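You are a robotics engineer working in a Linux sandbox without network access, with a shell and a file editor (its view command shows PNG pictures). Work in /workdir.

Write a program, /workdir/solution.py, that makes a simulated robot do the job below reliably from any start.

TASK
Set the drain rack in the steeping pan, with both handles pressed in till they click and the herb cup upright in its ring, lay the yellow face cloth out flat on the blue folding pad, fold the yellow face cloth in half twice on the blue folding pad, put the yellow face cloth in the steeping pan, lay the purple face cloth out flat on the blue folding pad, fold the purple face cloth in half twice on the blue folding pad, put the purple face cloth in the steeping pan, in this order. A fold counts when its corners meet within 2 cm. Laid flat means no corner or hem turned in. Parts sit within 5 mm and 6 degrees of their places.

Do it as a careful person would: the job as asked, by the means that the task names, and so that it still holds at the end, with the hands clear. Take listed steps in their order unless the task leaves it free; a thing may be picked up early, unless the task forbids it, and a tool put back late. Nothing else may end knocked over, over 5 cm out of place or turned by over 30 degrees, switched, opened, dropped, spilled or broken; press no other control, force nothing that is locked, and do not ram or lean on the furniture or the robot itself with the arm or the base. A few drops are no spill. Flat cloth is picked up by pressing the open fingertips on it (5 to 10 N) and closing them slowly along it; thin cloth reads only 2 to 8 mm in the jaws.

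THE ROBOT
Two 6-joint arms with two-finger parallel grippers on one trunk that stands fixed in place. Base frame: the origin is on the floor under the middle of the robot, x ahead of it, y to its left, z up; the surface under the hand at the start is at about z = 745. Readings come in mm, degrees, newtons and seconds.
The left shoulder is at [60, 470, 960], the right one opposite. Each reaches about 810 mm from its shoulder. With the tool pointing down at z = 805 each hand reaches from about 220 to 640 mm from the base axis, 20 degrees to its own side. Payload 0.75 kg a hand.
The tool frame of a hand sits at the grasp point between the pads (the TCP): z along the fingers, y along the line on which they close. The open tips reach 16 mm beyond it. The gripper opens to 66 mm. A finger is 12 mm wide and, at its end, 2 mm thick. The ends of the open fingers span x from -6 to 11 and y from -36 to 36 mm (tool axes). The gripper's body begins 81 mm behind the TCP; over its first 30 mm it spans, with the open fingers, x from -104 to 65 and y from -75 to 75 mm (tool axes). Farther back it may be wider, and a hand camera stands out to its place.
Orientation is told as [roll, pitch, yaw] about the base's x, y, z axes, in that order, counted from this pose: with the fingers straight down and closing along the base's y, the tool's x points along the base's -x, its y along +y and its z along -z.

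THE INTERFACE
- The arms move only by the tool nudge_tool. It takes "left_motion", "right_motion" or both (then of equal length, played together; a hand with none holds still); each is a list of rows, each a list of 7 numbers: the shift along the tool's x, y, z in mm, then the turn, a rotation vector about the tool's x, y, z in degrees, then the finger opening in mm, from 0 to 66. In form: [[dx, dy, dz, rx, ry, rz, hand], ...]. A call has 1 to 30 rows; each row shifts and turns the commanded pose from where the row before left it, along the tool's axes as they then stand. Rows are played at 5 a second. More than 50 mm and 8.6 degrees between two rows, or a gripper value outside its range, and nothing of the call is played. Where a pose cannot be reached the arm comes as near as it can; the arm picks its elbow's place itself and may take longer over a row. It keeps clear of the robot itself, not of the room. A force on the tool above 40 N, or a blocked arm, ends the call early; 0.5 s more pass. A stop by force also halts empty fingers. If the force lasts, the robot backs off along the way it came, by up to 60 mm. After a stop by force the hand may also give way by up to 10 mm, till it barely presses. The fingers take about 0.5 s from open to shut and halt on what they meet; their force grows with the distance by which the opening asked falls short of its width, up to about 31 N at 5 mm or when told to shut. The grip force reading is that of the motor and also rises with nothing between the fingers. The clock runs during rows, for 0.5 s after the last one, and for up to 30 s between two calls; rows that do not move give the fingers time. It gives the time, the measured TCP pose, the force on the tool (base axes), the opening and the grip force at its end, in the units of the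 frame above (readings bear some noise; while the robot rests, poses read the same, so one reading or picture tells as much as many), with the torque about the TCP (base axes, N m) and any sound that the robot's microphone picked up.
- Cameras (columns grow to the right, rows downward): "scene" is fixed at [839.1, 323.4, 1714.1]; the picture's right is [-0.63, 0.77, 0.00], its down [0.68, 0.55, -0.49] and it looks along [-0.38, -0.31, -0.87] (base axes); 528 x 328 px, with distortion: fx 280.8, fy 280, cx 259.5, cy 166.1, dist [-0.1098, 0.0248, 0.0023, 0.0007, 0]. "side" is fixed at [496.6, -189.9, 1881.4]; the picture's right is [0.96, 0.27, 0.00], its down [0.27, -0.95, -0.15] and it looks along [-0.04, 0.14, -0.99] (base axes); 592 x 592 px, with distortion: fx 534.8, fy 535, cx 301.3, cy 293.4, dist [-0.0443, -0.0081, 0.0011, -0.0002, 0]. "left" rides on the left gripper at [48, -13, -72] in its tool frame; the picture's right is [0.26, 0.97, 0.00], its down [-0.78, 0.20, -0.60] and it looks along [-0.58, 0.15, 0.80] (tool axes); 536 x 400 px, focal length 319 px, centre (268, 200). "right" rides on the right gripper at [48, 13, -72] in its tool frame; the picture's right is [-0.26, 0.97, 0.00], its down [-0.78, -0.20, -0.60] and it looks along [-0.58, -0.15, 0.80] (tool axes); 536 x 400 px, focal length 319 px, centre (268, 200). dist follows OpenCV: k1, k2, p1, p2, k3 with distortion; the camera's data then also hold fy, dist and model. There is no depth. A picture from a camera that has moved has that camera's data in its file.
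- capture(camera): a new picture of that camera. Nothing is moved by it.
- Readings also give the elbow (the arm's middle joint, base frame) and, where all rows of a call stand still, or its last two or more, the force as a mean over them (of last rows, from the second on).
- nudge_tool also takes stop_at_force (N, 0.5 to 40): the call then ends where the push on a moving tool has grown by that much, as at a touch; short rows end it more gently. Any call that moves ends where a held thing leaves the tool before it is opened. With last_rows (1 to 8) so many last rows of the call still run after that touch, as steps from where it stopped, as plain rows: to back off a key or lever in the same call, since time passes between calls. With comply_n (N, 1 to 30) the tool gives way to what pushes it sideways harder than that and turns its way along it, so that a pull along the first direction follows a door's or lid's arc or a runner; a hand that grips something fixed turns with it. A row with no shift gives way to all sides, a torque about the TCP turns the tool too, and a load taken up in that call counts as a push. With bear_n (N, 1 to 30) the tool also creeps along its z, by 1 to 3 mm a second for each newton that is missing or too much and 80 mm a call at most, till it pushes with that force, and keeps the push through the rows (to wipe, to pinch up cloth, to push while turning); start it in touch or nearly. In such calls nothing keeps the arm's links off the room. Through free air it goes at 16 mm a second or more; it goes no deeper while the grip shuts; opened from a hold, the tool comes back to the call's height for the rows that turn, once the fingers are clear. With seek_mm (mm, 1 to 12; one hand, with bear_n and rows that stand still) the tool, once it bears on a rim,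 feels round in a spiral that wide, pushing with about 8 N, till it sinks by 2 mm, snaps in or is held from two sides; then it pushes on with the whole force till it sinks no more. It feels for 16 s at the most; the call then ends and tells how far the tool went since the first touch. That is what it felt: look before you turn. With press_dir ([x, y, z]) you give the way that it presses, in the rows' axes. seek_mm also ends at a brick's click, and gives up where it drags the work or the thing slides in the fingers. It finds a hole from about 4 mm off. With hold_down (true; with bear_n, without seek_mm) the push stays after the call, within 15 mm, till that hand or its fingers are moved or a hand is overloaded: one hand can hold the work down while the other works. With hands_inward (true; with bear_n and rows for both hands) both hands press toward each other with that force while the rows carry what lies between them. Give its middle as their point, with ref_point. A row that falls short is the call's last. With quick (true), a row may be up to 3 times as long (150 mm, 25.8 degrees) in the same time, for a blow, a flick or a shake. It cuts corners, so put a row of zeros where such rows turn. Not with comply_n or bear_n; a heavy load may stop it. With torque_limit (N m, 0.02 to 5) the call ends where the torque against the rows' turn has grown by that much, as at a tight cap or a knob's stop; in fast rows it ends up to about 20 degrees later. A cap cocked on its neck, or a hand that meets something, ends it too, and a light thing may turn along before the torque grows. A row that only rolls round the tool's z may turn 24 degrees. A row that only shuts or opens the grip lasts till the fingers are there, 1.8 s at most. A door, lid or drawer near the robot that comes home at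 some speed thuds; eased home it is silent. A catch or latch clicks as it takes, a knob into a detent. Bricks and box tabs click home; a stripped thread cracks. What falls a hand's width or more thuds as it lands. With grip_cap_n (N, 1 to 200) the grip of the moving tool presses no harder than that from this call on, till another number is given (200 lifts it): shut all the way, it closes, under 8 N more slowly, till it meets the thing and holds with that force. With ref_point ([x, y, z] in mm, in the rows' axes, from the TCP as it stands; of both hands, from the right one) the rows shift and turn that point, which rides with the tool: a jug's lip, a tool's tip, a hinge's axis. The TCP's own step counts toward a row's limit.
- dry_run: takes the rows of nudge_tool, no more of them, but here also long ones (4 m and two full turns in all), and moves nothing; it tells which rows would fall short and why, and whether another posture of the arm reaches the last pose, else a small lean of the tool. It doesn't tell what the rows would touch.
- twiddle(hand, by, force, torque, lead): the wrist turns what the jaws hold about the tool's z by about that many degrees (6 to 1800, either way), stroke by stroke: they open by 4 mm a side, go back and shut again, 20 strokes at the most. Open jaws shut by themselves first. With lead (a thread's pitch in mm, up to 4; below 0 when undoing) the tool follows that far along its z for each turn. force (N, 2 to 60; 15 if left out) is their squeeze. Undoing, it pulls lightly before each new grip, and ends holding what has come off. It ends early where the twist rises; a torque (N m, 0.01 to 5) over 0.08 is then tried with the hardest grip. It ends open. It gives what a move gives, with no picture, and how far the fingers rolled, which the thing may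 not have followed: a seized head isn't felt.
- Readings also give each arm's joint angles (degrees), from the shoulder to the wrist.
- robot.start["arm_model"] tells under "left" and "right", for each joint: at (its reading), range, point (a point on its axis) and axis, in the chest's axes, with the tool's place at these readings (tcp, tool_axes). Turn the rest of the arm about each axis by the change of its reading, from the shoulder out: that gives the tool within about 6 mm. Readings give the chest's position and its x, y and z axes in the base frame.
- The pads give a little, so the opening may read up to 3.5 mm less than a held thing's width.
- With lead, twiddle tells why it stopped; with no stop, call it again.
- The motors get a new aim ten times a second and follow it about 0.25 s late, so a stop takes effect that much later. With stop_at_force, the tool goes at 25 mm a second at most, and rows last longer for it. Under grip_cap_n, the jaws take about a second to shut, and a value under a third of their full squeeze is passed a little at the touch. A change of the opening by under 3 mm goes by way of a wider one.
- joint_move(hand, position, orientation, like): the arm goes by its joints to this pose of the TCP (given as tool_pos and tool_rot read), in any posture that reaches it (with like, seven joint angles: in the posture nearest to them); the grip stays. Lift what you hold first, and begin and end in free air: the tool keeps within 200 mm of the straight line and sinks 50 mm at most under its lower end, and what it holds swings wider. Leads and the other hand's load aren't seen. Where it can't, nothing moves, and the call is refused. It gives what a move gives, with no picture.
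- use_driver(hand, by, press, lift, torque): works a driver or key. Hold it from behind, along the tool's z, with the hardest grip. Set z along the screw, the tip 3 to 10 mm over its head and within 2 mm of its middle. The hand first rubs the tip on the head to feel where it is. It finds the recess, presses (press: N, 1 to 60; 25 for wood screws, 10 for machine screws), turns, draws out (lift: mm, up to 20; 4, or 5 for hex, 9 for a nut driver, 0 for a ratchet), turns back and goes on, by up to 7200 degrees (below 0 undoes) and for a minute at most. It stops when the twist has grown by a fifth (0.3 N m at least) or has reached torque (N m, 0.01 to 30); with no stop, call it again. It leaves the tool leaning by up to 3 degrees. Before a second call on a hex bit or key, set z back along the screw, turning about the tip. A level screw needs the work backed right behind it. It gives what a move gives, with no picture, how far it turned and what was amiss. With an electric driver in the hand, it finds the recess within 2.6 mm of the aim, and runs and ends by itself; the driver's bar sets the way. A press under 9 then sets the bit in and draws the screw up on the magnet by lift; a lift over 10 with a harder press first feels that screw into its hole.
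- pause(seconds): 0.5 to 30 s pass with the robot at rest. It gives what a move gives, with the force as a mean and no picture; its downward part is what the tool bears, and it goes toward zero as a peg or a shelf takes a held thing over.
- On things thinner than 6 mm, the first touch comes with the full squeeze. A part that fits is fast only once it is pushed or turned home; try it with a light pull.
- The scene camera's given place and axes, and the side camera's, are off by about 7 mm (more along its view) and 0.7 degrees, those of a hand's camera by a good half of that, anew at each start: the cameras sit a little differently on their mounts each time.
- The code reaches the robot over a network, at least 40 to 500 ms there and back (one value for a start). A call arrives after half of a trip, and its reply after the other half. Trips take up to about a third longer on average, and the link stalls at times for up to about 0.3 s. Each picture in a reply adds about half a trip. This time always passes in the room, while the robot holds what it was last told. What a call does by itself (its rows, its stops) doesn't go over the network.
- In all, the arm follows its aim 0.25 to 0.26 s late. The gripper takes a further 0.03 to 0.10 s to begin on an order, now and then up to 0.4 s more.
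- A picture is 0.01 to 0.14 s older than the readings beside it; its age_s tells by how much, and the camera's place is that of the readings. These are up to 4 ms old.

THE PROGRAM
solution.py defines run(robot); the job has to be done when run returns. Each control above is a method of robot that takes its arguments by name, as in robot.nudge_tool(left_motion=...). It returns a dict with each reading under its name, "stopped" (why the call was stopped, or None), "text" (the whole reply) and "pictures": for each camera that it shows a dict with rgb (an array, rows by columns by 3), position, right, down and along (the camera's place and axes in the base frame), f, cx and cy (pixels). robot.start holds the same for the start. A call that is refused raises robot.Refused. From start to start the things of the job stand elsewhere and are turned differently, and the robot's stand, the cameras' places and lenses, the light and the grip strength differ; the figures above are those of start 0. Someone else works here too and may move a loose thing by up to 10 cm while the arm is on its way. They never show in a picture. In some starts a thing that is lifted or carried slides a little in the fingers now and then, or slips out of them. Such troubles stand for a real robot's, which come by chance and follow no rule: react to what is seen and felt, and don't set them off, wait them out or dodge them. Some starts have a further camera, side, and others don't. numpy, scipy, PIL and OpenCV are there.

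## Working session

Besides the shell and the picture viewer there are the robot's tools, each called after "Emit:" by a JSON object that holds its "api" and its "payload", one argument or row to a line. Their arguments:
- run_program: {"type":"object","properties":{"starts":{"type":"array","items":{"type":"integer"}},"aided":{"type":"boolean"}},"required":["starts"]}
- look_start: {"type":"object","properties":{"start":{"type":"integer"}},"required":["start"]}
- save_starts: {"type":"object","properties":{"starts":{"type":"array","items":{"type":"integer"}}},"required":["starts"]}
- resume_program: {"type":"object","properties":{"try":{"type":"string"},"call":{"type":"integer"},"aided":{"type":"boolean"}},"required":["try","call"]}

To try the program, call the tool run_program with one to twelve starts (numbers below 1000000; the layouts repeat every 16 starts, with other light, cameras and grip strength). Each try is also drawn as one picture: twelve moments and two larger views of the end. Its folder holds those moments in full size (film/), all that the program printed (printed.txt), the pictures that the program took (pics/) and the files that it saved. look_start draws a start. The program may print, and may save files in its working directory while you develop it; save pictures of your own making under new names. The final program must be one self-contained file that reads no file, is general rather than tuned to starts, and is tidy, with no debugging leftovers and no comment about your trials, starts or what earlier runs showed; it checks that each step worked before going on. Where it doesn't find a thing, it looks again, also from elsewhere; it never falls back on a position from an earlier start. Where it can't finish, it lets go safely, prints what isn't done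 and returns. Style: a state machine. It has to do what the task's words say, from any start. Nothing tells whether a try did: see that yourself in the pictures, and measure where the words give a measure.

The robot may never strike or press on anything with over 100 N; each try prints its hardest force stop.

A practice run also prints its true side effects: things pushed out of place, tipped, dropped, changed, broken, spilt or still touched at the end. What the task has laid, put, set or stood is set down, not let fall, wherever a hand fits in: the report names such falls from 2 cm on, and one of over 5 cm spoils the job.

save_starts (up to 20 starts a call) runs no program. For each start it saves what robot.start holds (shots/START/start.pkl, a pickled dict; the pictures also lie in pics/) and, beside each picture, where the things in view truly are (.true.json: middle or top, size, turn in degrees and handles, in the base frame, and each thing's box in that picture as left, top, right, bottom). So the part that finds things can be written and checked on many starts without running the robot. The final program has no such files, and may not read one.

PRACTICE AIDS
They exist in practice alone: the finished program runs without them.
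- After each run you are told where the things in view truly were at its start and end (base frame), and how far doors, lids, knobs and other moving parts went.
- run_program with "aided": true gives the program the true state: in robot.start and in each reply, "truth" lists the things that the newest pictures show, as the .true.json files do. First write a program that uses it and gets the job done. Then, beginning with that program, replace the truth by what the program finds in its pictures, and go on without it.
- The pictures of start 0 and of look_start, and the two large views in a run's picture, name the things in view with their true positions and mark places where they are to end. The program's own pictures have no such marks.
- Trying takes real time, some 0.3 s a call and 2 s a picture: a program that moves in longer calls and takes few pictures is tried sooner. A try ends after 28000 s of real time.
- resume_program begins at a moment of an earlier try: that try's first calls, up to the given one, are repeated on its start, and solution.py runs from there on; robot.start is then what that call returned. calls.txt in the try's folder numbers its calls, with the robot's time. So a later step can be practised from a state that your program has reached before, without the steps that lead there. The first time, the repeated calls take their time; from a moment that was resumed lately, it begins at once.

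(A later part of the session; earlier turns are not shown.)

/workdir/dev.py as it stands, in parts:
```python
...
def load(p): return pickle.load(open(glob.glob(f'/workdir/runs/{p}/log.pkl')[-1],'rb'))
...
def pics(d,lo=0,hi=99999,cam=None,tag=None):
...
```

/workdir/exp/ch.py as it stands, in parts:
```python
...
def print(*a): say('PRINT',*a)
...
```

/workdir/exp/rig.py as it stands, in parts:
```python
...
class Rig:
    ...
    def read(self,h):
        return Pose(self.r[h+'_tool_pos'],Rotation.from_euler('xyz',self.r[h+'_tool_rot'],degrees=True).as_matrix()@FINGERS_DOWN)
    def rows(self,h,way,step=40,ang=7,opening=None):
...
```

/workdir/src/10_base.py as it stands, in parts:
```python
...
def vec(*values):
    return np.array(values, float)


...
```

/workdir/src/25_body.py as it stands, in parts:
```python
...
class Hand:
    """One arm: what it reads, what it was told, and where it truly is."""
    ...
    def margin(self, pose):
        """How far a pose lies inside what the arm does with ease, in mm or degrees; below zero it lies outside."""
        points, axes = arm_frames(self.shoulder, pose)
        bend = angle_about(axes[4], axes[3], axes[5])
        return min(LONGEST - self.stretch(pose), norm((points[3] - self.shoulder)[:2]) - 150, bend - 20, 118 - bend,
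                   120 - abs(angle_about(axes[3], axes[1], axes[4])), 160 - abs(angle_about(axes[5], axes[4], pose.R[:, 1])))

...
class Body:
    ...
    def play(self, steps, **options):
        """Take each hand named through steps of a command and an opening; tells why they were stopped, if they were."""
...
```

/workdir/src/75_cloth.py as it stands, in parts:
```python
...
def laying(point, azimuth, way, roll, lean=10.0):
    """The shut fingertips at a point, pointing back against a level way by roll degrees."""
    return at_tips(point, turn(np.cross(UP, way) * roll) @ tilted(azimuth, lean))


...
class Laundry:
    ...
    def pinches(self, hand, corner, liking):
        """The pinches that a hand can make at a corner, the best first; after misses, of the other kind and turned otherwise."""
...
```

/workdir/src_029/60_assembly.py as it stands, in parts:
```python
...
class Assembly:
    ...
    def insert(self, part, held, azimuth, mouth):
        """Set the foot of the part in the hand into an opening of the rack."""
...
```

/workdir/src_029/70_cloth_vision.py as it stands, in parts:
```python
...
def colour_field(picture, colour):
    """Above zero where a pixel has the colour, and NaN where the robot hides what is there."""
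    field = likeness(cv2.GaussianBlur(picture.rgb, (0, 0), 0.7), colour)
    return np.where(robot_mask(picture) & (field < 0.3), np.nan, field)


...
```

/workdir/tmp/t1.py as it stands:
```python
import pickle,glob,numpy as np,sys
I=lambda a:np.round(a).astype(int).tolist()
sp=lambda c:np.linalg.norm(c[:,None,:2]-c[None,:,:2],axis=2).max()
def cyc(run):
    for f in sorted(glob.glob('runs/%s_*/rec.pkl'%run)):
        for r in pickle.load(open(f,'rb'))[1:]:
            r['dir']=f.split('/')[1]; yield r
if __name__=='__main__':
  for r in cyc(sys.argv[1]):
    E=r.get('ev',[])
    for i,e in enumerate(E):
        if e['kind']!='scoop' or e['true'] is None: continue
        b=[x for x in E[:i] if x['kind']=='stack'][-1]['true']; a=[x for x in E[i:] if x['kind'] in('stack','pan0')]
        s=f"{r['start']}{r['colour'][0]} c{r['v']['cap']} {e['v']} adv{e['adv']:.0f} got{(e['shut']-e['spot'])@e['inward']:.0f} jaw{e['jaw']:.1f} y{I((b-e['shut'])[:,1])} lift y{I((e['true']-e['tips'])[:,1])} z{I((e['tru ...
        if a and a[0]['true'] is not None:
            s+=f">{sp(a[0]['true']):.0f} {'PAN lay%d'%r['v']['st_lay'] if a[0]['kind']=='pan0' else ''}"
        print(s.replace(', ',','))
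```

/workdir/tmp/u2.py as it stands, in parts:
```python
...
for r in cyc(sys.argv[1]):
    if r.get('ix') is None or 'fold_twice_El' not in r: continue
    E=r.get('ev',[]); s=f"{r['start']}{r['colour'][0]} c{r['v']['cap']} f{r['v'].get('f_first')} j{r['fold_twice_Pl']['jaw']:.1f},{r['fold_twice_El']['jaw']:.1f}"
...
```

```bash
cd /workdir
cat > tmp/w3.py <<'E'
import sys; sys.path.insert(0,'tmp')
from t1 import *
for run in sys.argv[1:]:
  for r in cyc(run):
    if r.get('ix') is None or 'fold_twice_El' not in r: continue
    E=r.get('ev',[]); H=[e for e in E if e['kind']=='hem']; m=[e for e in E if e['kind']=='mid']; S=[e for e in E if e['kind']=='stack']
    if not(H and m and S) or S[0]['true'] is None: continue
    h=H[-1]['true']; he=H[-1]['est']; c=m[-1]['true']; t=S[0]['true']
    print(f"{r['start']}{r['colour'][0]} {r['v'].get('f_first',r['v'].get('f_span'))} j{r['fold_twice_Pl']['jaw']:.1f} n{len(H)} R{I((h[1]-h[0])[:2])} est{I((he[1]-he[0])[:2])} L{I((h[2]-h[3])[:2])} est{I((he[2]-he[3])[:2])} draw{I((c-h)[0,1])} mid{I((c[1]-c[0])[:2])} est{I((m[-1]['est'][1]-m[-1]['est'][0])[:2])} | {I((t[1]-t[0])[:2])} {I((t[2]-t[3])[:2])} {I((t[3]-t[0])[:2])}".replace(', ',','))
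E
timeout 100 ./py tmp/w3.py 028 029
```

```text
84y 54 j4.4 n1 R[6,-8] est[2,-10] L[4,-7] est[1,-6] draw0 mid[6,-8] est[2,-10] | [7,-10] [4,-15] [3,4]
84p 54 j3.8 n4 R[4,-13] est[1,-11] L[-1,-15] est[-1,-15] draw0 mid[4,-12] est[2,-11] | [17,-43] [-8,-3] [12,-5]
84p 54 j7.0 n2 R[-8,-10] est[-4,-11] L[-6,-11] est[-3,-9] draw0 mid[-10,-7] est[-4,-11] | [-14,-11] [-77,-89] [66,64]
85y 54 j4.3 n3 R[-16,-9] est[-2,-10] L[1,-15] est[-4,-9] draw35 mid[-14,3] est[-2,-10] | [-17,1] [-7,-14] [-7,18]
85p 54 j4.5 n2 R[3,-8] est[1,-10] L[6,-11] est[1,-8] draw31 mid[1,4] est[1,-10] | [1,3] [5,-16] [6,20]
86y 54 j3.9 n2 R[-15,-13] est[2,-14] L[-16,-11] est[-5,-8] draw28 mid[-16,2] est[2,-14] | [-16,3] [-15,-17] [2,7]
86p 54 j3.7 n2 R[3,-12] est[-1,-11] L[-2,-9] est[2,-7] draw23 mid[5,-1] est[-1,-11] | [8,-11] [4,-15] [-1,20]
87y 54 j4.0 n2 R[-14,-12] est[-3,-11] L[-2,-8] est[-1,-12] draw26 mid[-14,1] est[-3,-11] | [-17,-2] [-4,-12] [-15,22]
87p 54 j4.6 n2 R[-3,-10] est[-2,-9] L[-6,-16] est[-6,-14] draw21 mid[-3,2] est[-2,-9] | [-4,2] [-5,-13] [5,18]
89y 54 j3.9 n3 R[-10,-12] est[-2,-10] L[1,-9] est[-4,-14] draw41 mid[-9,-2] est[-2,-10] | [-9,-4] [-18,103] [-14,18]
89y 54 j4.4 n2 R[-11,-9] est[-2,-12] L[-15,-11] est[-5,-5] draw24 mid[-10,-1] est[-2,-12] | [-11,-7] [-18,-4] [-3,13]
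89p 54 j4.3 n2 R[3,-3] est[-2,-13] L[1,-10] est[-5,-11] draw31 mid[3,7] est[-1,-14] | [-2,5] [7,-19] [-3,22]
90y 54 j4.1 n2 R[3,-11] est[0,-10] L[5,-12] est[-2,-12] draw0 mid[2,-9] est[0,-10] | [3,-9] [39,-152] [-31,151]
90y 54 j3.3 n3 R[-9,-13] est[-2,-11] L[-9,-15] est[-2,-12] draw1 mid[-10,-11] est[-2,-11] | [-11,-11] [-13,-6] [-4,-1]
90p 66 j3.8 n3 R[-1,-12] est[1,-15] L[-3,-12] est[-2,-12] draw0 mid[-1,-11] est[1,-15] | [-2,-10] [-8,-12] [-2,5]
91y 66 j4.6 n3 R[-16,-15] est[-1,-14] L[-9,-15] est[-1,-11] draw5 mid[-21,5] est[-1,-14] | [-21,5] [-7,-16] [-13,23]
91p 54 j4.5 n1 R[4,-10] est[1,-10] L[1,-7] est[0,-8] draw11 mid[4,-3] est[1,-9] | [4,-5] [0,-12] [0,13]
92y 54 j4.2 n8 R[-13,-10] est[-6,-9] L[-21,-14] est[-7,-14] draw0 mid[-12,-10] est[-6,-9] | [-16,-12] [-23,-4] [4,-7]
92p 66 j4.2 n3 R[5,-10] est[2,-14] L[-18,-14] est[-7,-9] draw6 mid[6,-10] est[3,-14] | [7,-18] [-22,-12] [23,-1]
93y 54 j4.4 n2 R[-47,-12] est[-1,-14] L[0,-8] est[-1,-11] draw71 mid[-40,3] est[-1,-14] | [-40,0] [-3,-9] [-39,25]
93p 54 j4.1 n2 R[3,-5] est[-1,-9] L[-2,-13] est[-3,-11] draw73 mid[4,-3] est[-1,-9] | [11,-26] [-4,-10] [8,9]
94y 54 j6.5 n2 R[-4,-9] est[-4,-12] L[-14,-17] est[-3,-11] draw48 mid[-4,-7] est[-4,-12] | [-9,-14] [-23,3] [8,-20]
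94p 66 j4.2 n2 R[-12,-10] est[-4,-12] L[-13,-10] est[-3,-9] draw35 mid[-8,0] est[-4,-12] | [-5,-12] [-10,-13] [1,11]
95y 54 j4.4 n2 R[-23,-11] est[-5,-8] L[-2,-16] est[-4,-14] draw27 mid[-22,-1] est[-5,-8] | [-23,-5] [-6,-4] [-22,10]
95p 54 j6.7 n4 R[3,-11] est[-1,-12] L[-14,-10] est[-7,-8] draw37 mid[5,-7] est[-1,-12] | [5,-11] [-18,2] [16,-21]
100y 0 j3.3 n5 R[-12,-8] est[1,-6] L[-6,-14] est[0,-15] draw1 mid[-12,-2] est[-1,-4] | [-12,-3] [25,-167] [-46,164]
100y 1 j4.3 n3 R[2,-14] est[0,-7] L[-6,-13] est[0,-11] draw7 mid[3,-7] est[0,-2] | [5,-17] [-8,-8] [16,-16]
100y 1 j4.3 n1 R[7,-16] est[4,-8] L[3,-10] est[3,-15] draw9 mid[9,-3] est[8,-5] | [7,-10] [0,-11] [-1,0]
101y 1 j4.7 n2 R[11,-8] est[0,-14] L[-2,-12] est[2,-10] draw15 mid[10,0] est[1,-5] | [2,-4] [1,-14] [-15,17]
101p 0 j4.5 n2 R[-5,-9] est[0,-10] L[-4,-12] est[-2,-15] draw42 mid[-1,-3] est[0,-1] | [5,-19] [-2,-13] [-11,16]
102y 1 j4.1 n3 R[-1,-12] est[0,-8] L[-8,-13] est[-1,-15] draw29 mid[2,0] est[1,-3] | [-1,-2] [-6,-11] [13,-9]
102p 1 j3.8 n3 R[3,-19] est[1,-5] L[-2,-19] est[-2,-15] draw47 mid[0,-1] est[-1,-2] | [-1,-5] [-3,1] [11,-2]
102p 1 j3.3 n1 R[-1,-9] est[5,-14] L[0,-15] est[1,-12] draw37 mid[0,-1] est[4,-5] | [6,-18] [-3,-8] [-2,25]
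103y 0 j4.3 n2 R[9,-7] est[4,-13] L[-3,-10] est[-3,-10] draw31 mid[9,-3] est[4,-6] | [13,-13] [-7,-7] [4,5]
103y 0 j4.4 n3 R[2,-13] est[6,-6] L[-2,-14] est[-1,-12] draw38 mid[5,-3] est[10,-2] | [5,-3] [30,-145] [-38,152]
103y 1 j4.7 n2 R[9,-13] est[5,-6] L[0,-15] est[-2,-11] draw35 mid[7,-8] est[5,-6] | [7,-7] [-5,-10] [13,5]
103y 0 j4.1 n3 R[-1,-10] est[-3,-5] L[-7,-12] est[-4,-15] draw29 mid[2,0] est[4,-5] | [3,-9] [-5,-11] [-5,5]
107y 1 j4.7 n4 R[4,-15] est[3,-6] L[-7,-17] est[-1,-16] draw54 mid[5,-8] est[4,-6] | [4,-8] [-9,-7] [25,-18]
107y 0 j4.6 n4 R[0,-11] est[-1,-5] L[-1,-12] est[4,-12] draw45 mid[3,-7] est[2,-5] | [3,-19] [-6,0] [-13,8]
96y 1 j3.9 n2 R[5,-13] est[5,-12] L[-10,-13] est[-3,-7] draw49 mid[5,0] est[5,0] | [7,-2] [-16,-26] [57,11]
96y 1 j5.5 n1 R[6,-19] est[1,-9] L[-4,-19] est[-2,-17] draw68 mid[7,-12] est[3,-10] | [1,-18] [-4,-1] [-4,-22]
97y 0 j4.7 n2 R[3,-17] est[2,-8] L[-7,-20] est[-4,-17] draw84 mid[4,-7] est[2,-5] | [5,-18] [-6,-6] [-6,14]
97y 1 j4.4 n3 R[9,-14] est[5,-10] L[-5,-13] est[-4,-15] draw80 mid[6,-7] est[4,-6] | [7,-7] [-9,-10] [21,-8]
99y 0 j3.7 n2 R[-6,-11] est[-4,-7] L[-6,-8] est[-2,-14] draw121 mid[-3,2] est[-6,-1] | [-5,-5] [-8,-13] [-11,17]
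```

```bash
cd /workdir && cat tmp/f2.py | head -50; cat > tmp/w4.py <<'E'
import glob,pickle
exec(''.join(open(f).read() for f in sorted(glob.glob('src/[1-8]*.py'))))
s=pickle.load(open('shots/105/start.pkl','rb')); h=Hand('left',s)
for name,pts,rolls in(('pinch',[(370,70,749),(370,140,749),(370,195,749),(370,220,775),(385,215,775)],(24,)),('mid',[(370,120,830),(370,40,830)],(24,35)),('lay',[(370,-70,781),(390,-80,781)],(15,24,30,35,45))):
  for roll in rolls:
    for p in pts:
        print(name,roll,p,[int(h.margin(laying(vec(*p),0,vec(0,-1,0),-roll,lean))) for lean in range(-20,31,5)])
E
timeout 60 ./py tmp/w4.py
```

```text
from dev import *
for f in sorted(glob.glob('/workdir/src/[2-9]*.py')): exec(open(f).read())
from fake import *
import time,dv
Swatch.find=lambda s,P,g,ax:g
for pad in((495,5),(445,55),(445,-95)):
    f,b,W=setup(pad); px,py=pad; my=py+np.clip(15-py,0,25); nx=np.clip(300,px-169,px-155); W.shelf=W.shelf.shifted(UP*10)
    def do(name,poly,fn,d=480):
        f.poly=poly; W.place=vec(*np.mean(poly,0),749); n=f.n
        try: f.stat={}; W.inspect(d); t1=f.t; k=f.n-n; r=fn()
        except Setback as e: print('SETBACK',e); r=None
        print(pad,name,k,len(W.patch.unseen),f'{f.t-t1:.0f}s',{k:(v[0],v[1]-n) for k,v in f.stat.items()},r if r is None else np.round(r).tolist())
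    do('fold1',rect(nx+137,my,275,275,0),W.fold_once)
    do('gaps',rect(nx+69,my,137,275,0),W.first_gaps,350)
    do('even',rect(nx+69,my,137,275,0),lambda:W.even_hem(vec(10,5,12,-4).reshape(2,2)),350)
    do('fold2',rect(nx+69,my,137,275,0),W.fold_twice,350); y=W.corners[1][1]+70
    do('gap2',rect(nx+69,y,137,140,0),W.second_gap,350); print(W.skews.values())
    do('even2',rect(nx+69,y,137,140,0),lambda:W.even_corners(vec(3,-10,0)),350)
    W.st_roll=W.st_lay=16; W.st_still=1
    do('stow',rect(nx+69,y,137,140,0),W.stow,350)
    do('pan',rect(px+50,py-335,137,140,0),W.lies_in_pan,400)
pinch 24 (370, 70, 749) [39, 32, 25, 18, 11, 4, -2, -8, -13, -11, -6]
pinch 24 (370, 140, 749) [37, 30, 23, 16, 9, 2, -5, -12, -18, -27, -19]
pinch 24 (370, 195, 749) [36, 29, 23, 16, 9, 2, -4, -10, -18, -59, -42]
pinch 24 (370, 220, 775) [39, 32, 26, 19, 12, 5, -1, -8, -12, -46, -48]
pinch 24 (385, 215, 775) [41, 34, 27, 21, 14, 7, 0, -6, -12, -39, -49]
mid 24 (370, 120, 830) [46, 39, 33, 26, 19, 13, 6, 0, -5, -9, -8]
mid 24 (370, 40, 830) [48, 42, 35, 29, 22, 16, 10, 5, 1, 0, 0]
mid 35 (370, 120, 830) [42, 36, 29, 22, 16, 9, 2, -4, -11, -30, -39]
mid 35 (370, 40, 830) [42, 35, 29, 22, 15, 8, 0, -6, -13, -16, -10]
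lay 15 (370, -70, 781) [-41, -29, -17, -6, 4, 14, 23, 27, 24, 22, 21]
lay 15 (390, -80, 781) [-61, -49, -37, -25, -14, -4, 4, 13, 20, 25, 23]
lay 24 (370, -70, 781) [-17, -4, 8, 20, 28, 22, 17, 12, 9, 8, 8]
lay 24 (390, -80, 781) [-38, -24, -12, 0, 11, 22, 21, 16, 12, 10, 10]
lay 30 (370, -70, 781) [-3, 10, 23, 27, 20, 14, 8, 3, 0, -1, 0]
lay 30 (390, -80, 781) [-24, -10, 3, 16, 24, 18, 12, 6, 2, 1, 1]
lay 35 (370, -70, 781) [7, 22, 29, 22, 15, 8, 1, -3, -7, -8, -5]
lay 35 (390, -80, 781) [-13, 1, 15, 26, 19, 12, 5, 0, -4, -6, -4]
lay 45 (370, -70, 781) [26, 31, 24, 16, 9, 2, -4, -10, -16, -30, -11]
lay 45 (390, -80, 781) [4, 20, 27, 19, 12, 5, -2, -9, -15, -24, -9]
```

```bash
cd /workdir && cat > tmp/w5.py <<'E'
import sys; sys.path.insert(0,'tmp')
from t1 import *
for run in sys.argv[1:]:
  for r in cyc(run):
    E=r.get('ev',[])
    for i,e in enumerate(E):
        if e['kind']!='scoop' or e['true'] is None: continue
        b=[x for x in E[:i] if x['kind']=='stack'][-1]['true']; a=[x for x in E[i+1:] if x['kind'] in('stack','pan0','scoop')]
        if not a or a[0]['kind']!='pan0' or a[0]['true'] is None: continue
        t=a[0]['true']; ax=a[0]['axes']; d=(t-t[0])@ax.T; d0=(b-b[0])@e['axes'].T
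        print(f"{r['start']}{r['colour'][0]} {e['v']} adv{e['adv']:.0f} jaw{e['jaw']:.1f} y{I((b-e['shut'])[:,1])} w{sp(b):.0f}->{sp(t):.0f} ok{int(a[0].get('ok',9))} d{I((d-d0)[1:])} z{I(t[:,2]-759)}".replace(', ',','))
E
timeout 100 ./py tmp/w5.py 028 029; sed -n '/def scoop/,$p' src_028/75_cloth.py | head -50; grep -n "st_" exp/c10.py | head
```

```text
84y (27,6,10,0.4) adv5 jaw12.1 y[-24,-33,-35,-14] w26->31 ok1 d[[-4,-17],[-4,-20],[-5,-16]] z[2,5,10,16]
85y (27,3.5,4,0) adv22 jaw12.7 y[-28,-45,-53,-43] w31->36 ok1 d[[1,-6],[1,-7],[4,-11]] z[2,2,4,14]
85p (27,6,10,0.4) adv0 jaw9.3 y[-19,-18,-19,-7] w14->16 ok1 d[[1,-4],[4,-7],[-2,-10]] z[14,22,24,35]
86y (27,6,10,0) adv0 jaw7.9 y[-24,-24,-28,-10] w24->96 ok0 d[[49,-87],[44,-92],[40,-94]] z[5,2,5,14]
86p (22,6,10,0.4) adv10 jaw9.4 y[-28,-41,-28,-22] w21->17 ok1 d[[2,-2],[2,-9],[-1,-9]] z[19,22,30,41]
87y (27,6,10,0.4) adv12 jaw14.3 y[-23,-41,-37,-29] w19->30 ok1 d[[-3,-11],[-5,-13],[-3,-17]] z[2,2,7,14]
87p (22,3.5,10,0.4) adv0 jaw9.9 y[-24,-27,-24,-12] w16->17 ok1 d[[-1,-10],[-6,-14],[-13,-10]] z[14,7,19,31]
88y (27,3.5,4,0.4) adv0 jaw9.2 y[-29,-33,-24,-19] w14->25 ok1 d[[5,-21],[5,-24],[1,-22]] z[2,2,9,17]
89y (22,6,10,0.4) adv22 jaw14.7 y[-27,-58,-52,-47] w31->31 ok1 d[[9,0],[2,-2],[-3,3]] z[2,2,2,17]
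89p (22,3.5,4,0.4) adv5 jaw17.2 y[-31,-33,-38,-19] w20->19 ok1 d[[5,-10],[7,-10],[3,-23]] z[26,28,22,42]
90y (22,3.5,4,0.4) adv22 jaw10.9 y[-17,-35,-42,-41] w28->27 ok1 d[[6,-5],[5,-1],[3,2]] z[2,2,9,14]
90p (22,6,4,0) adv10 jaw13.7 y[-31,-41,-39,-26] w15->28 ok1 d[[-3,2],[-9,-13],[-15,-15]] z[23,25,37,62]
91y (27,3.5,10,0.4) adv7 jaw12.3 y[-24,-35,-41,-24] w26->26 ok1 d[[0,-2],[1,-1],[1,-2]] z[2,2,7,17]
91p (27,3.5,10,0) adv6 jaw9.9 y[-29,-38,-34,-25] w14->25 ok1 d[[9,-8],[5,-8],[4,-9]] z[24,29,36,44]
92y (22,6,4,0) adv22 jaw8.9 y[-16,-47,-45,-35] w33->106 ok0 d[[61,-61],[53,-52],[53,-59]] z[5,6,9,15]
92p (22,3.5,10,0) adv15 jaw10.4 y[-26,-47,-40,-31] w22->27 ok1 d[[10,-1],[7,-3],[-2,-7]] z[19,11,15,36]
93y (27,6,4,0.4) adv22 jaw11.9 y[-10,-42,-29,-24] w32->37 ok1 d[[5,-5],[3,-4],[6,-5]] z[2,2,8,15]
93p (22,3.5,4,0) adv22 jaw12.5 y[-20,-54,-39,-38] w37->38 ok0 d[[5,1],[-4,4],[-4,2]] z[24,14,26,37]
94y (22,3.5,4,0.4) adv11 jaw13.1 y[-33,-47,-44,-36] w18->19 ok1 d[[2,0],[-2,0],[-2,0]] z[2,8,10,22]
94p (22,3.5,4,0.4) adv22 jaw10.4 y[-31,-56,-50,-48] w25->36 ok0 d[[12,-8],[8,-6],[7,-3]] z[20,24,30,40]
95y (22,6,10,0.4) adv0 jaw11.1 y[-23,-35,-26,-22] w28->30 ok1 d[[0,-2],[-2,2],[1,0]] z[2,4,7,18]
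95p (22,3.5,10,0.4) adv12 jaw12.0 y[-24,-35,-43,-36] w19->17 ok1 d[[2,-1],[3,2],[-3,6]] z[24,29,30,44]
100y (26,3.5,10.0,0.4) adv1 jaw11.7 y[-18,-28,-29,-18] w13->35 ok0 d[[2,-16],[3,-24],[-2,-24]] z[2,2,4,16]
101y (16,3.5,10.0,0.4) adv0 jaw10.4 y[-6,-34,-32,-27] w31->34 ok1 d[[-9,4],[-5,-7],[-5,-12]] z[2,2,5,14]
102y (21,3.5,10.0,0.4) adv0 jaw9.6 y[-13,-8,-23,-9] w15->20 ok1 d[[1,-8],[-1,-6],[-7,-9]] z[4,6,5,16]
102p (21,3.5,10.0,0.4) adv0 jaw9.9 y[-20,-25,-21,-22] w12->9 ok1 d[[-4,-2],[-7,-8],[-8,-6]] z[22,25,35,44]
103y (26,3.5,10.0,0.4) adv3 jaw9.7 y[-25,-34,-31,-20] w16->18 ok1 d[[-1,-3],[1,-9],[0,-8]] z[2,9,11,19]
107y (16,3.5,10.0,0.4) adv0 jaw15.8 y[4,-37,-31,-34] w47->95 ok0 d[[26,-40],[26,-49],[27,-48]] z[2,2,5,11]
96y (21,3.5,10.0,0.4) adv0 jaw8.9 y[1,-17,-22,-21] w24->94 ok0 d[[38,-66],[37,-65],[36,-66]] z[6,2,10,16]
    def scoop(self):
        """Slide a finger under all four hems of the open end, and lift that end."""
        hand, quad = self.body.right, self.patch.quad()
        point, inward = self.edge_point(quad[0], quad[1], 0.25)
        start = point - 5 * inward
        advance = np.clip((self.corners[0] - start) @ inward - self.st_short, 0, 22)
        self.shares = AFTER_STROKE
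        plan = Pinch(hand, start, inward, OPEN, self.st_roll, self.st_press, advance)
        self.pinch(plan)
        self.carry({hand: [at_tips(self.shut_at[hand] + 12 * inward + UP * 60, plan.pose.R)]}, speed=70)
        return plan

    def stow(self):
        """Take the folded cloth by its open end and lay it on the rack."""
        hand, plan = self.body.right, self.scoop()
        shut, inward, middle = self.shut_at[hand], plan.inward, np.mean([corner.point for corner in self.patch.quad()], 0)
        swing = turn(UP * wrap(bearing(self.shelf.R[:, 0]) - plan.azimuth, 90))
        floor, way = self.shelf.p, swing @ inward
        last = floor + swing @ level(shut - middle, 0) + way * 8 + UP * self.st_high
        drop, high = SIDE / 2 - 15, PAD_Z + SIDE / 2 + 110
        first, R = level(last + way * 105, floor[2]), plan.pose.R
        lying = turn(np.cross(inward, UP) * (self.st_lay - self.st_roll)) @ R
        self.carry({hand: [at_tips(level(shut + inward * 25, PAD_Z + drop), R), at_tips(level(shut + inward * 35, high), R),
                           at_tips(level(first, high), swing @ R), at_tips(first + UP * (drop + 15), swing @ R)]}, speed=110)
        self.carry({hand: [at_tips(level(last + way * 45, floor[2] + 0.6 * drop), swing @ R), at_tips(last, swing @ lying)]},
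                   speed=70, free=False)
        self.let_go({hand: (-20 * self.st_still * way, self.st_still)}, 62)
        self.corners = (self.corners - level(shut, PAD_Z)) @ swing.T + level(last, floor[2])
        self.place, self.axes = floor, self.axes @ swing.T

    def lies_in_pan(self):
        """True if the cloth lies on the rack, and no corner of it stands out."""
        patch = Patch(self.pictures.values(), self.colour, self.shelf.p[2] + 2 * LAYER)
        if not patch.found:
            return False
        rim = self.shelf.inverse().apply(patch.rim)[:, :2]
        return np.all(np.abs(rim) < RIM_INNER + 4) and max(cv2.minAreaRect(rim.astype(np.float32))[1]) < SIDE / 2 + 19
5:    v=dict(st_roll=pick((22,27)),st_press=pick((3.5,6)),st_short=pick((10,4)),st_still=pick((0,.4))); v['st_lay']=v['st_roll']-pick((0,10))
20:after('first_gaps',lambda W,r:note(W,'hem',r=r))
33:    h=W.body.right; W.body.look(h,'lifted'); note(W,'scoop',shut=W.shut_at[h],jaw=h.opening,adv=plan.advance,spot=plan.spot,inward=plan.inward,v=(W.st_roll,W.st_press,W.st_short,W.st_still),tips=h.tips)
36:    h=W.body.right; W.body.tag='trial'; old=W.st_short,W.st_press; W.st_short,W.st_press=pick(((40,2.5),(40,2.5),(0,3.5)))
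38:        if W.st_short==40:
41:    finally: W.st_short,W.st_press=old; W.__dict__.pop('edge_point',None)
42:    W.carry({h:[at_tips(W.shut_at[h]+UP*9,plan.pose.R)]},speed=60,free=False); W.let_go({h:(-20*W.st_still*plan.inward,W.st_still)},62)
```

```bash
cd /workdir && cat > tmp/w6.py <<'E'
import sys; sys.path.insert(0,'tmp')
from t1 import *
for r in cyc('029'):
    for e in r.get('ev',[]):
        if e['kind']=='stack' and e['true'] is not None and sp(e['true'])<40:
            t=e['true']; lk=[l for l in r['looks'] if l['n'][-1]<=e['n']][-1]
            print(r['start'],r['colour'][0],e['n'],e['n']-lk['n'][-1],int(sp(t)),round(e['r'],0),'breadth',int(e['breadth']),'out',None if e['outline'] is None else I((e['outline']-t.min(0))[:2]),'Bm',I((e['est']-t)[3,:2]),[round(s[0],2) for s in r['sw'][-2:]])
E
timeout 100 ./py tmp/w6.py
```

```text
100 y 572 2 25 inf breadth 153 out None Bm [0, -4] [0.58, 0.25]
100 y 743 4 12 10.0 breadth 148 out [-3, 1] Bm [-3, -1] [0.7, 0.66]
101 y 372 4 27 21.0 breadth 147 out [1, 0] Bm [1, -2] [0.48, 0.49]
101 y 386 4 22 16.0 breadth 143 out [0, 1] Bm [1, 0] [0.48, 0.49]
101 y 401 4 31 14.0 breadth 145 out [1, 0] Bm [1, -2] [0.48, 0.49]
101 p 539 2 38 inf breadth 153 out None Bm [-5, -1] [0.68, 0.52]
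102 y 264 4 21 17.0 breadth 153 out [2, 0] Bm [1, 1] [0.54, 0.49]
102 y 278 4 15 14.0 breadth 145 out [0, 0] Bm [2, 1] [0.54, 0.49]
102 p 418 4 12 12.0 breadth 155 out [-2, -1] Bm [-2, 1] [0.74, 0.63]
103 y 290 2 20 inf breadth 144 out None Bm [-2, 2] [0.69, 0.49]
103 y 593 2 13 inf breadth 153 out None Bm [-4, -2] [0.65, 0.65]
103 y 757 4 16 11.0 breadth 146 out [-1, 2] Bm [-3, -1] [0.63, 0.48]
107 y 272 4 30 34.0 breadth 161 out [13, -2] Bm [0, -2] [0.61, 0.62]
107 y 286 4 13 19.0 breadth 146 out [-1, -1] Bm [-1, -1] [0.61, 0.62]
107 y 863 4 34 32.0 breadth 155 out [18, 2] Bm [-3, 1] [0.59, 0.48]
107 y 878 4 30 25.0 breadth 149 out [1, 5] Bm [-1, 0] [0.59, 0.48]
107 y 890 4 31 25.0 breadth 148 out [0, 6] Bm [-4, 2] [0.59, 0.48]
96 y 583 4 24 10.0 breadth 145 out [-4, 0] Bm [-7, 0] [0.71, 0.7]
97 y 275 4 33 32.0 breadth 148 out [13, 1] Bm [-1, 2] [0.67, 0.64]
97 y 288 2 24 inf breadth 141 out None Bm [2, 1] [0.67, 0.64]
97 y 430 2 22 inf breadth 162 out None Bm [-4, -1] [0.64, 0.59]
99 y 742 4 22 22.0 breadth 151 out [-1, 3] Bm [-3, 2] [0.59, 0.72]
99 y 757 4 15 10.0 breadth 149 out [-2, 3] Bm [-2, 0] [0.59, 0.72]
```

```bash
cd /workdir && cat dv.py | head -30; cat src/35_colour.py | sed -n 1,60p; cat > tmp/w7.py <<'E'
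from dv import *
ims=[]
for s,n,col in((103,290,'yellow'),(103,593,'yellow'),(97,288,'yellow'),(101,539,'purple')):
    p=pics(f'029_start{s}',n,n)[0]; f=np.nan_to_num(colour_field(p,col),nan=0)
    ims.append(np.vstack([p.rgb[:260,90:450],np.dstack([np.clip(128+127*f,0,255).astype(np.uint8)]*3)[:260,90:450]]))
cv2.imwrite('tmp/a.png',np.hstack(ims)[...,::-1])
E
timeout 60 ./py tmp/w7.py
```

```text
from dev import *
for f in sorted(glob.glob('/workdir/src/[2-9]*.py')): exec(open(f).read())


# ---------------------------------------------------------------- colours and top views

TABLE_Z, PAD_Z = 745.0, 749.0
PAD_HALF = vec(185.0, 190.0)


def tints(rgb):
    """Red over green and blue over green as logarithms, and the brightness."""
    rgb = np.asarray(rgb, np.float32) + 3
    return np.log(rgb[..., 0] / rgb[..., 1]), np.log(rgb[..., 2] / rgb[..., 1]), rgb.max(-1) - 3


def likeness(rgb, colour):
    """How surely each pixel has the colour: above zero for yes."""
    red, blue, bright = tints(rgb)
    if colour == "yellow":
        margin = np.minimum((-blue - 0.98) / 0.5, (red + 0.08) / 0.2)
    elif colour == "purple":
        margin = np.minimum((blue - 0.25) / 0.25, (red - 0.12) / 0.25)
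    elif colour == "blue":
        margin = np.minimum((blue - red - 0.12) / 0.25, np.minimum(-red - 0.1, blue + 0.12) / 0.12)
    else:
        margin = np.minimum((-red - 0.14) / 0.2, (-blue - 0.4) / 0.2)
    return np.clip(np.minimum(margin, (bright - 14) / 10), -1, 1)


class Chart:
    """A grid of level cells over a part of the table; rows go with y and columns with x."""

    def __init__(self, centre, half, step):
        self.step = step
        self.origin = np.asarray(centre[:2], float) - half
        size = (2 * np.ones(2) * half / step).astype(int) + 1
        self.xy = self.origin + step * np.dstack(np.meshgrid(np.arange(size[0]), np.arange(size[1])))

    def points(self, z):
        return np.dstack([self.xy, np.full(self.xy.shape[:2], z)])

    def view(self, picture, z):
        return sample(picture.rgb, picture.project(self.points(z)))

    def cell(self, points):
        return (np.asarray(points)[..., :2] - self.origin) / self.step

    def place(self, cells):
        return self.origin + self.step * np.asarray(cells, float)


WORKTOP = Chart(vec(545, 0), vec(325, 700), 4.0)


def largest(mask):
    count, labels, stats, _ = cv2.connectedComponentsWithStats(mask.astype(np.uint8))
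    return labels == 1 + np.argmax(stats[1:, 4]) if count > 1 else np.zeros(mask.shape, bool)


def disc(radius):
    return cv2.getStructuringElement(cv2.MORPH_ELLIPSE, (2 * int(radius) + 1,) * 2)
```

View /workdir/tmp/a.png

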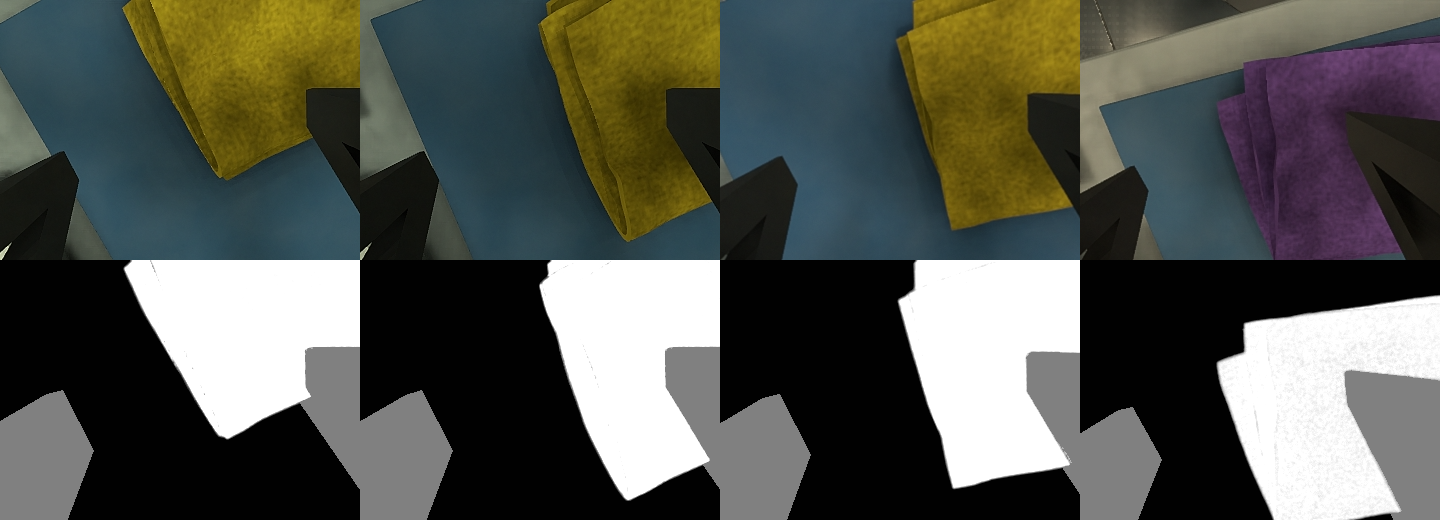

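```bash
cd /workdir && grep -n "FOLD_FLAP" src_028/75_cloth.py | head -2; sed -n '/def hem_pinch/,/return best/p' src_028/75_cloth.py; cat > tmp/w8.py <<'E'
import sys; sys.path.insert(0,'tmp')
from t1 import *
for run in sys.argv[1:]:
  L=[]
  for r in cyc(run):
    E=r.get('ev',[]); H=[e for e in E if e['kind']=='hem']; F=[e for e in E if e['kind']=='flat']
    if not(H and F and 'fold_once_El' in r) or H[0]['true'] is None: continue
    h,f=H[0]['true'],F[0]['true']; ax=H[0]['axes']
    for s,u,l in(('l',2,3),('r',1,0)):
        P,Ee=r['fold_once_P'+s],r['fold_once_E'+s]
        L.append((P['jaw'],P['skew'],ax[0]@(Ee['tips']-h[u]),*(ax@(h[u]-h[l])),*(ax@(h[l]-f[l])),s=='l'))
  L=np.array(L); L=L[np.argsort(L[:,0])]
  print(run,'jaw:skew:flap',' '.join(f'{a:.1f}:{b:.0f}:{c:.0f}' for a,b,c in L[:,:3]))
  for m in(0,1): K=L[L[:,7]==m]; print('gap,dB',np.median(K[:,3:7],0).round(1),(1.48*np.median(np.abs(K[:,3:7]-np.median(K[:,3:7],0)),0)).round(1))
E
timeout 100 ./py tmp/w8.py 028
```

```text
5:LAYER, FLAP, FOLD_FLAP = 6.0, 26.0, 10.0
448:            end = shut + away * ((flat[lower] - shut) @ away + FOLD_FLAP + 5) + leftward * (aside + hand.sign)
    def hem_pinch(self, hand, corner, along, inward):
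        """A pinch over a straight hem beside its corner, as square to the hem as reach allows."""
        plans = []
        for skew, roll in itertools.product(range(0, 41, 5), (12.0, 5.0)):
            way = math.cos(math.radians(skew)) * inward + math.sin(math.radians(skew)) * along
            gap, span = 6 + 0.1 * skew, 44 + 0.45 * skew
            plan = Pinch(hand, level(corner, PAD_Z) + (16 - 0.2 * skew) * along - gap * way, way, span, roll * 44 / span, 5.5)
            plan.cost += 0.6 * skew - 2 * roll
            plan.skew, plan.roll = skew, roll
            plans.append(plan)
        best = min(filter(self.allows, plans), key=lambda plan: plan.cost, default=None)
        if best is None:
            raise Setback("the far corners are out of reach")
        return best
028 jaw:skew:flap 1.1:25:10 2.3:5:11 2.4:10:34 2.4:5:8 2.4:25:13 2.5:40:13 2.6:10:60 2.6:35:9 2.6:35:27 2.6:20:33 2.6:15:25 2.7:15:8 2.7:35:12 2.7:35:17 2.7:40:11 2.8:5:17 2.9:40:8 2.9:10:10 2.9:20:26 3.1:15:9 3.1:20:29 3.1:20:18 3.3:20:34 3.3:25:52 3.4:35:50 3.4:15:29 3.5:25:36 3.6:10:33 3.6:35:26 3.7:20:30 3.7:40:33 3.7:30:5 3.7:10:27 3.8:35:27 3.8:35:27 3.8:10:33 3.9:30:26 3.9:35:29 3.9:35:25 4.0:30:28 4.0:5:34 4.0:0:36 4.1:35:33 4.1:25:28 4.1:10:54 4.3:40:27 4.3:30:35 4.3:30:22 4.3:0:34 4.3:35:19 4.4:10:12 4.4:20:35 4.5:20:30 4.6:35:41 4.8:30:25 5.1:30:19 5.1:0:26 10.9:20:23
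gap,dB [-13.2  -9.8   0.   -1. ] [11.8  3.3  3.1  1.2]
gap,dB [-17.1 -14.7   1.    1. ] [13.   5.6  3.1  1.5]
```

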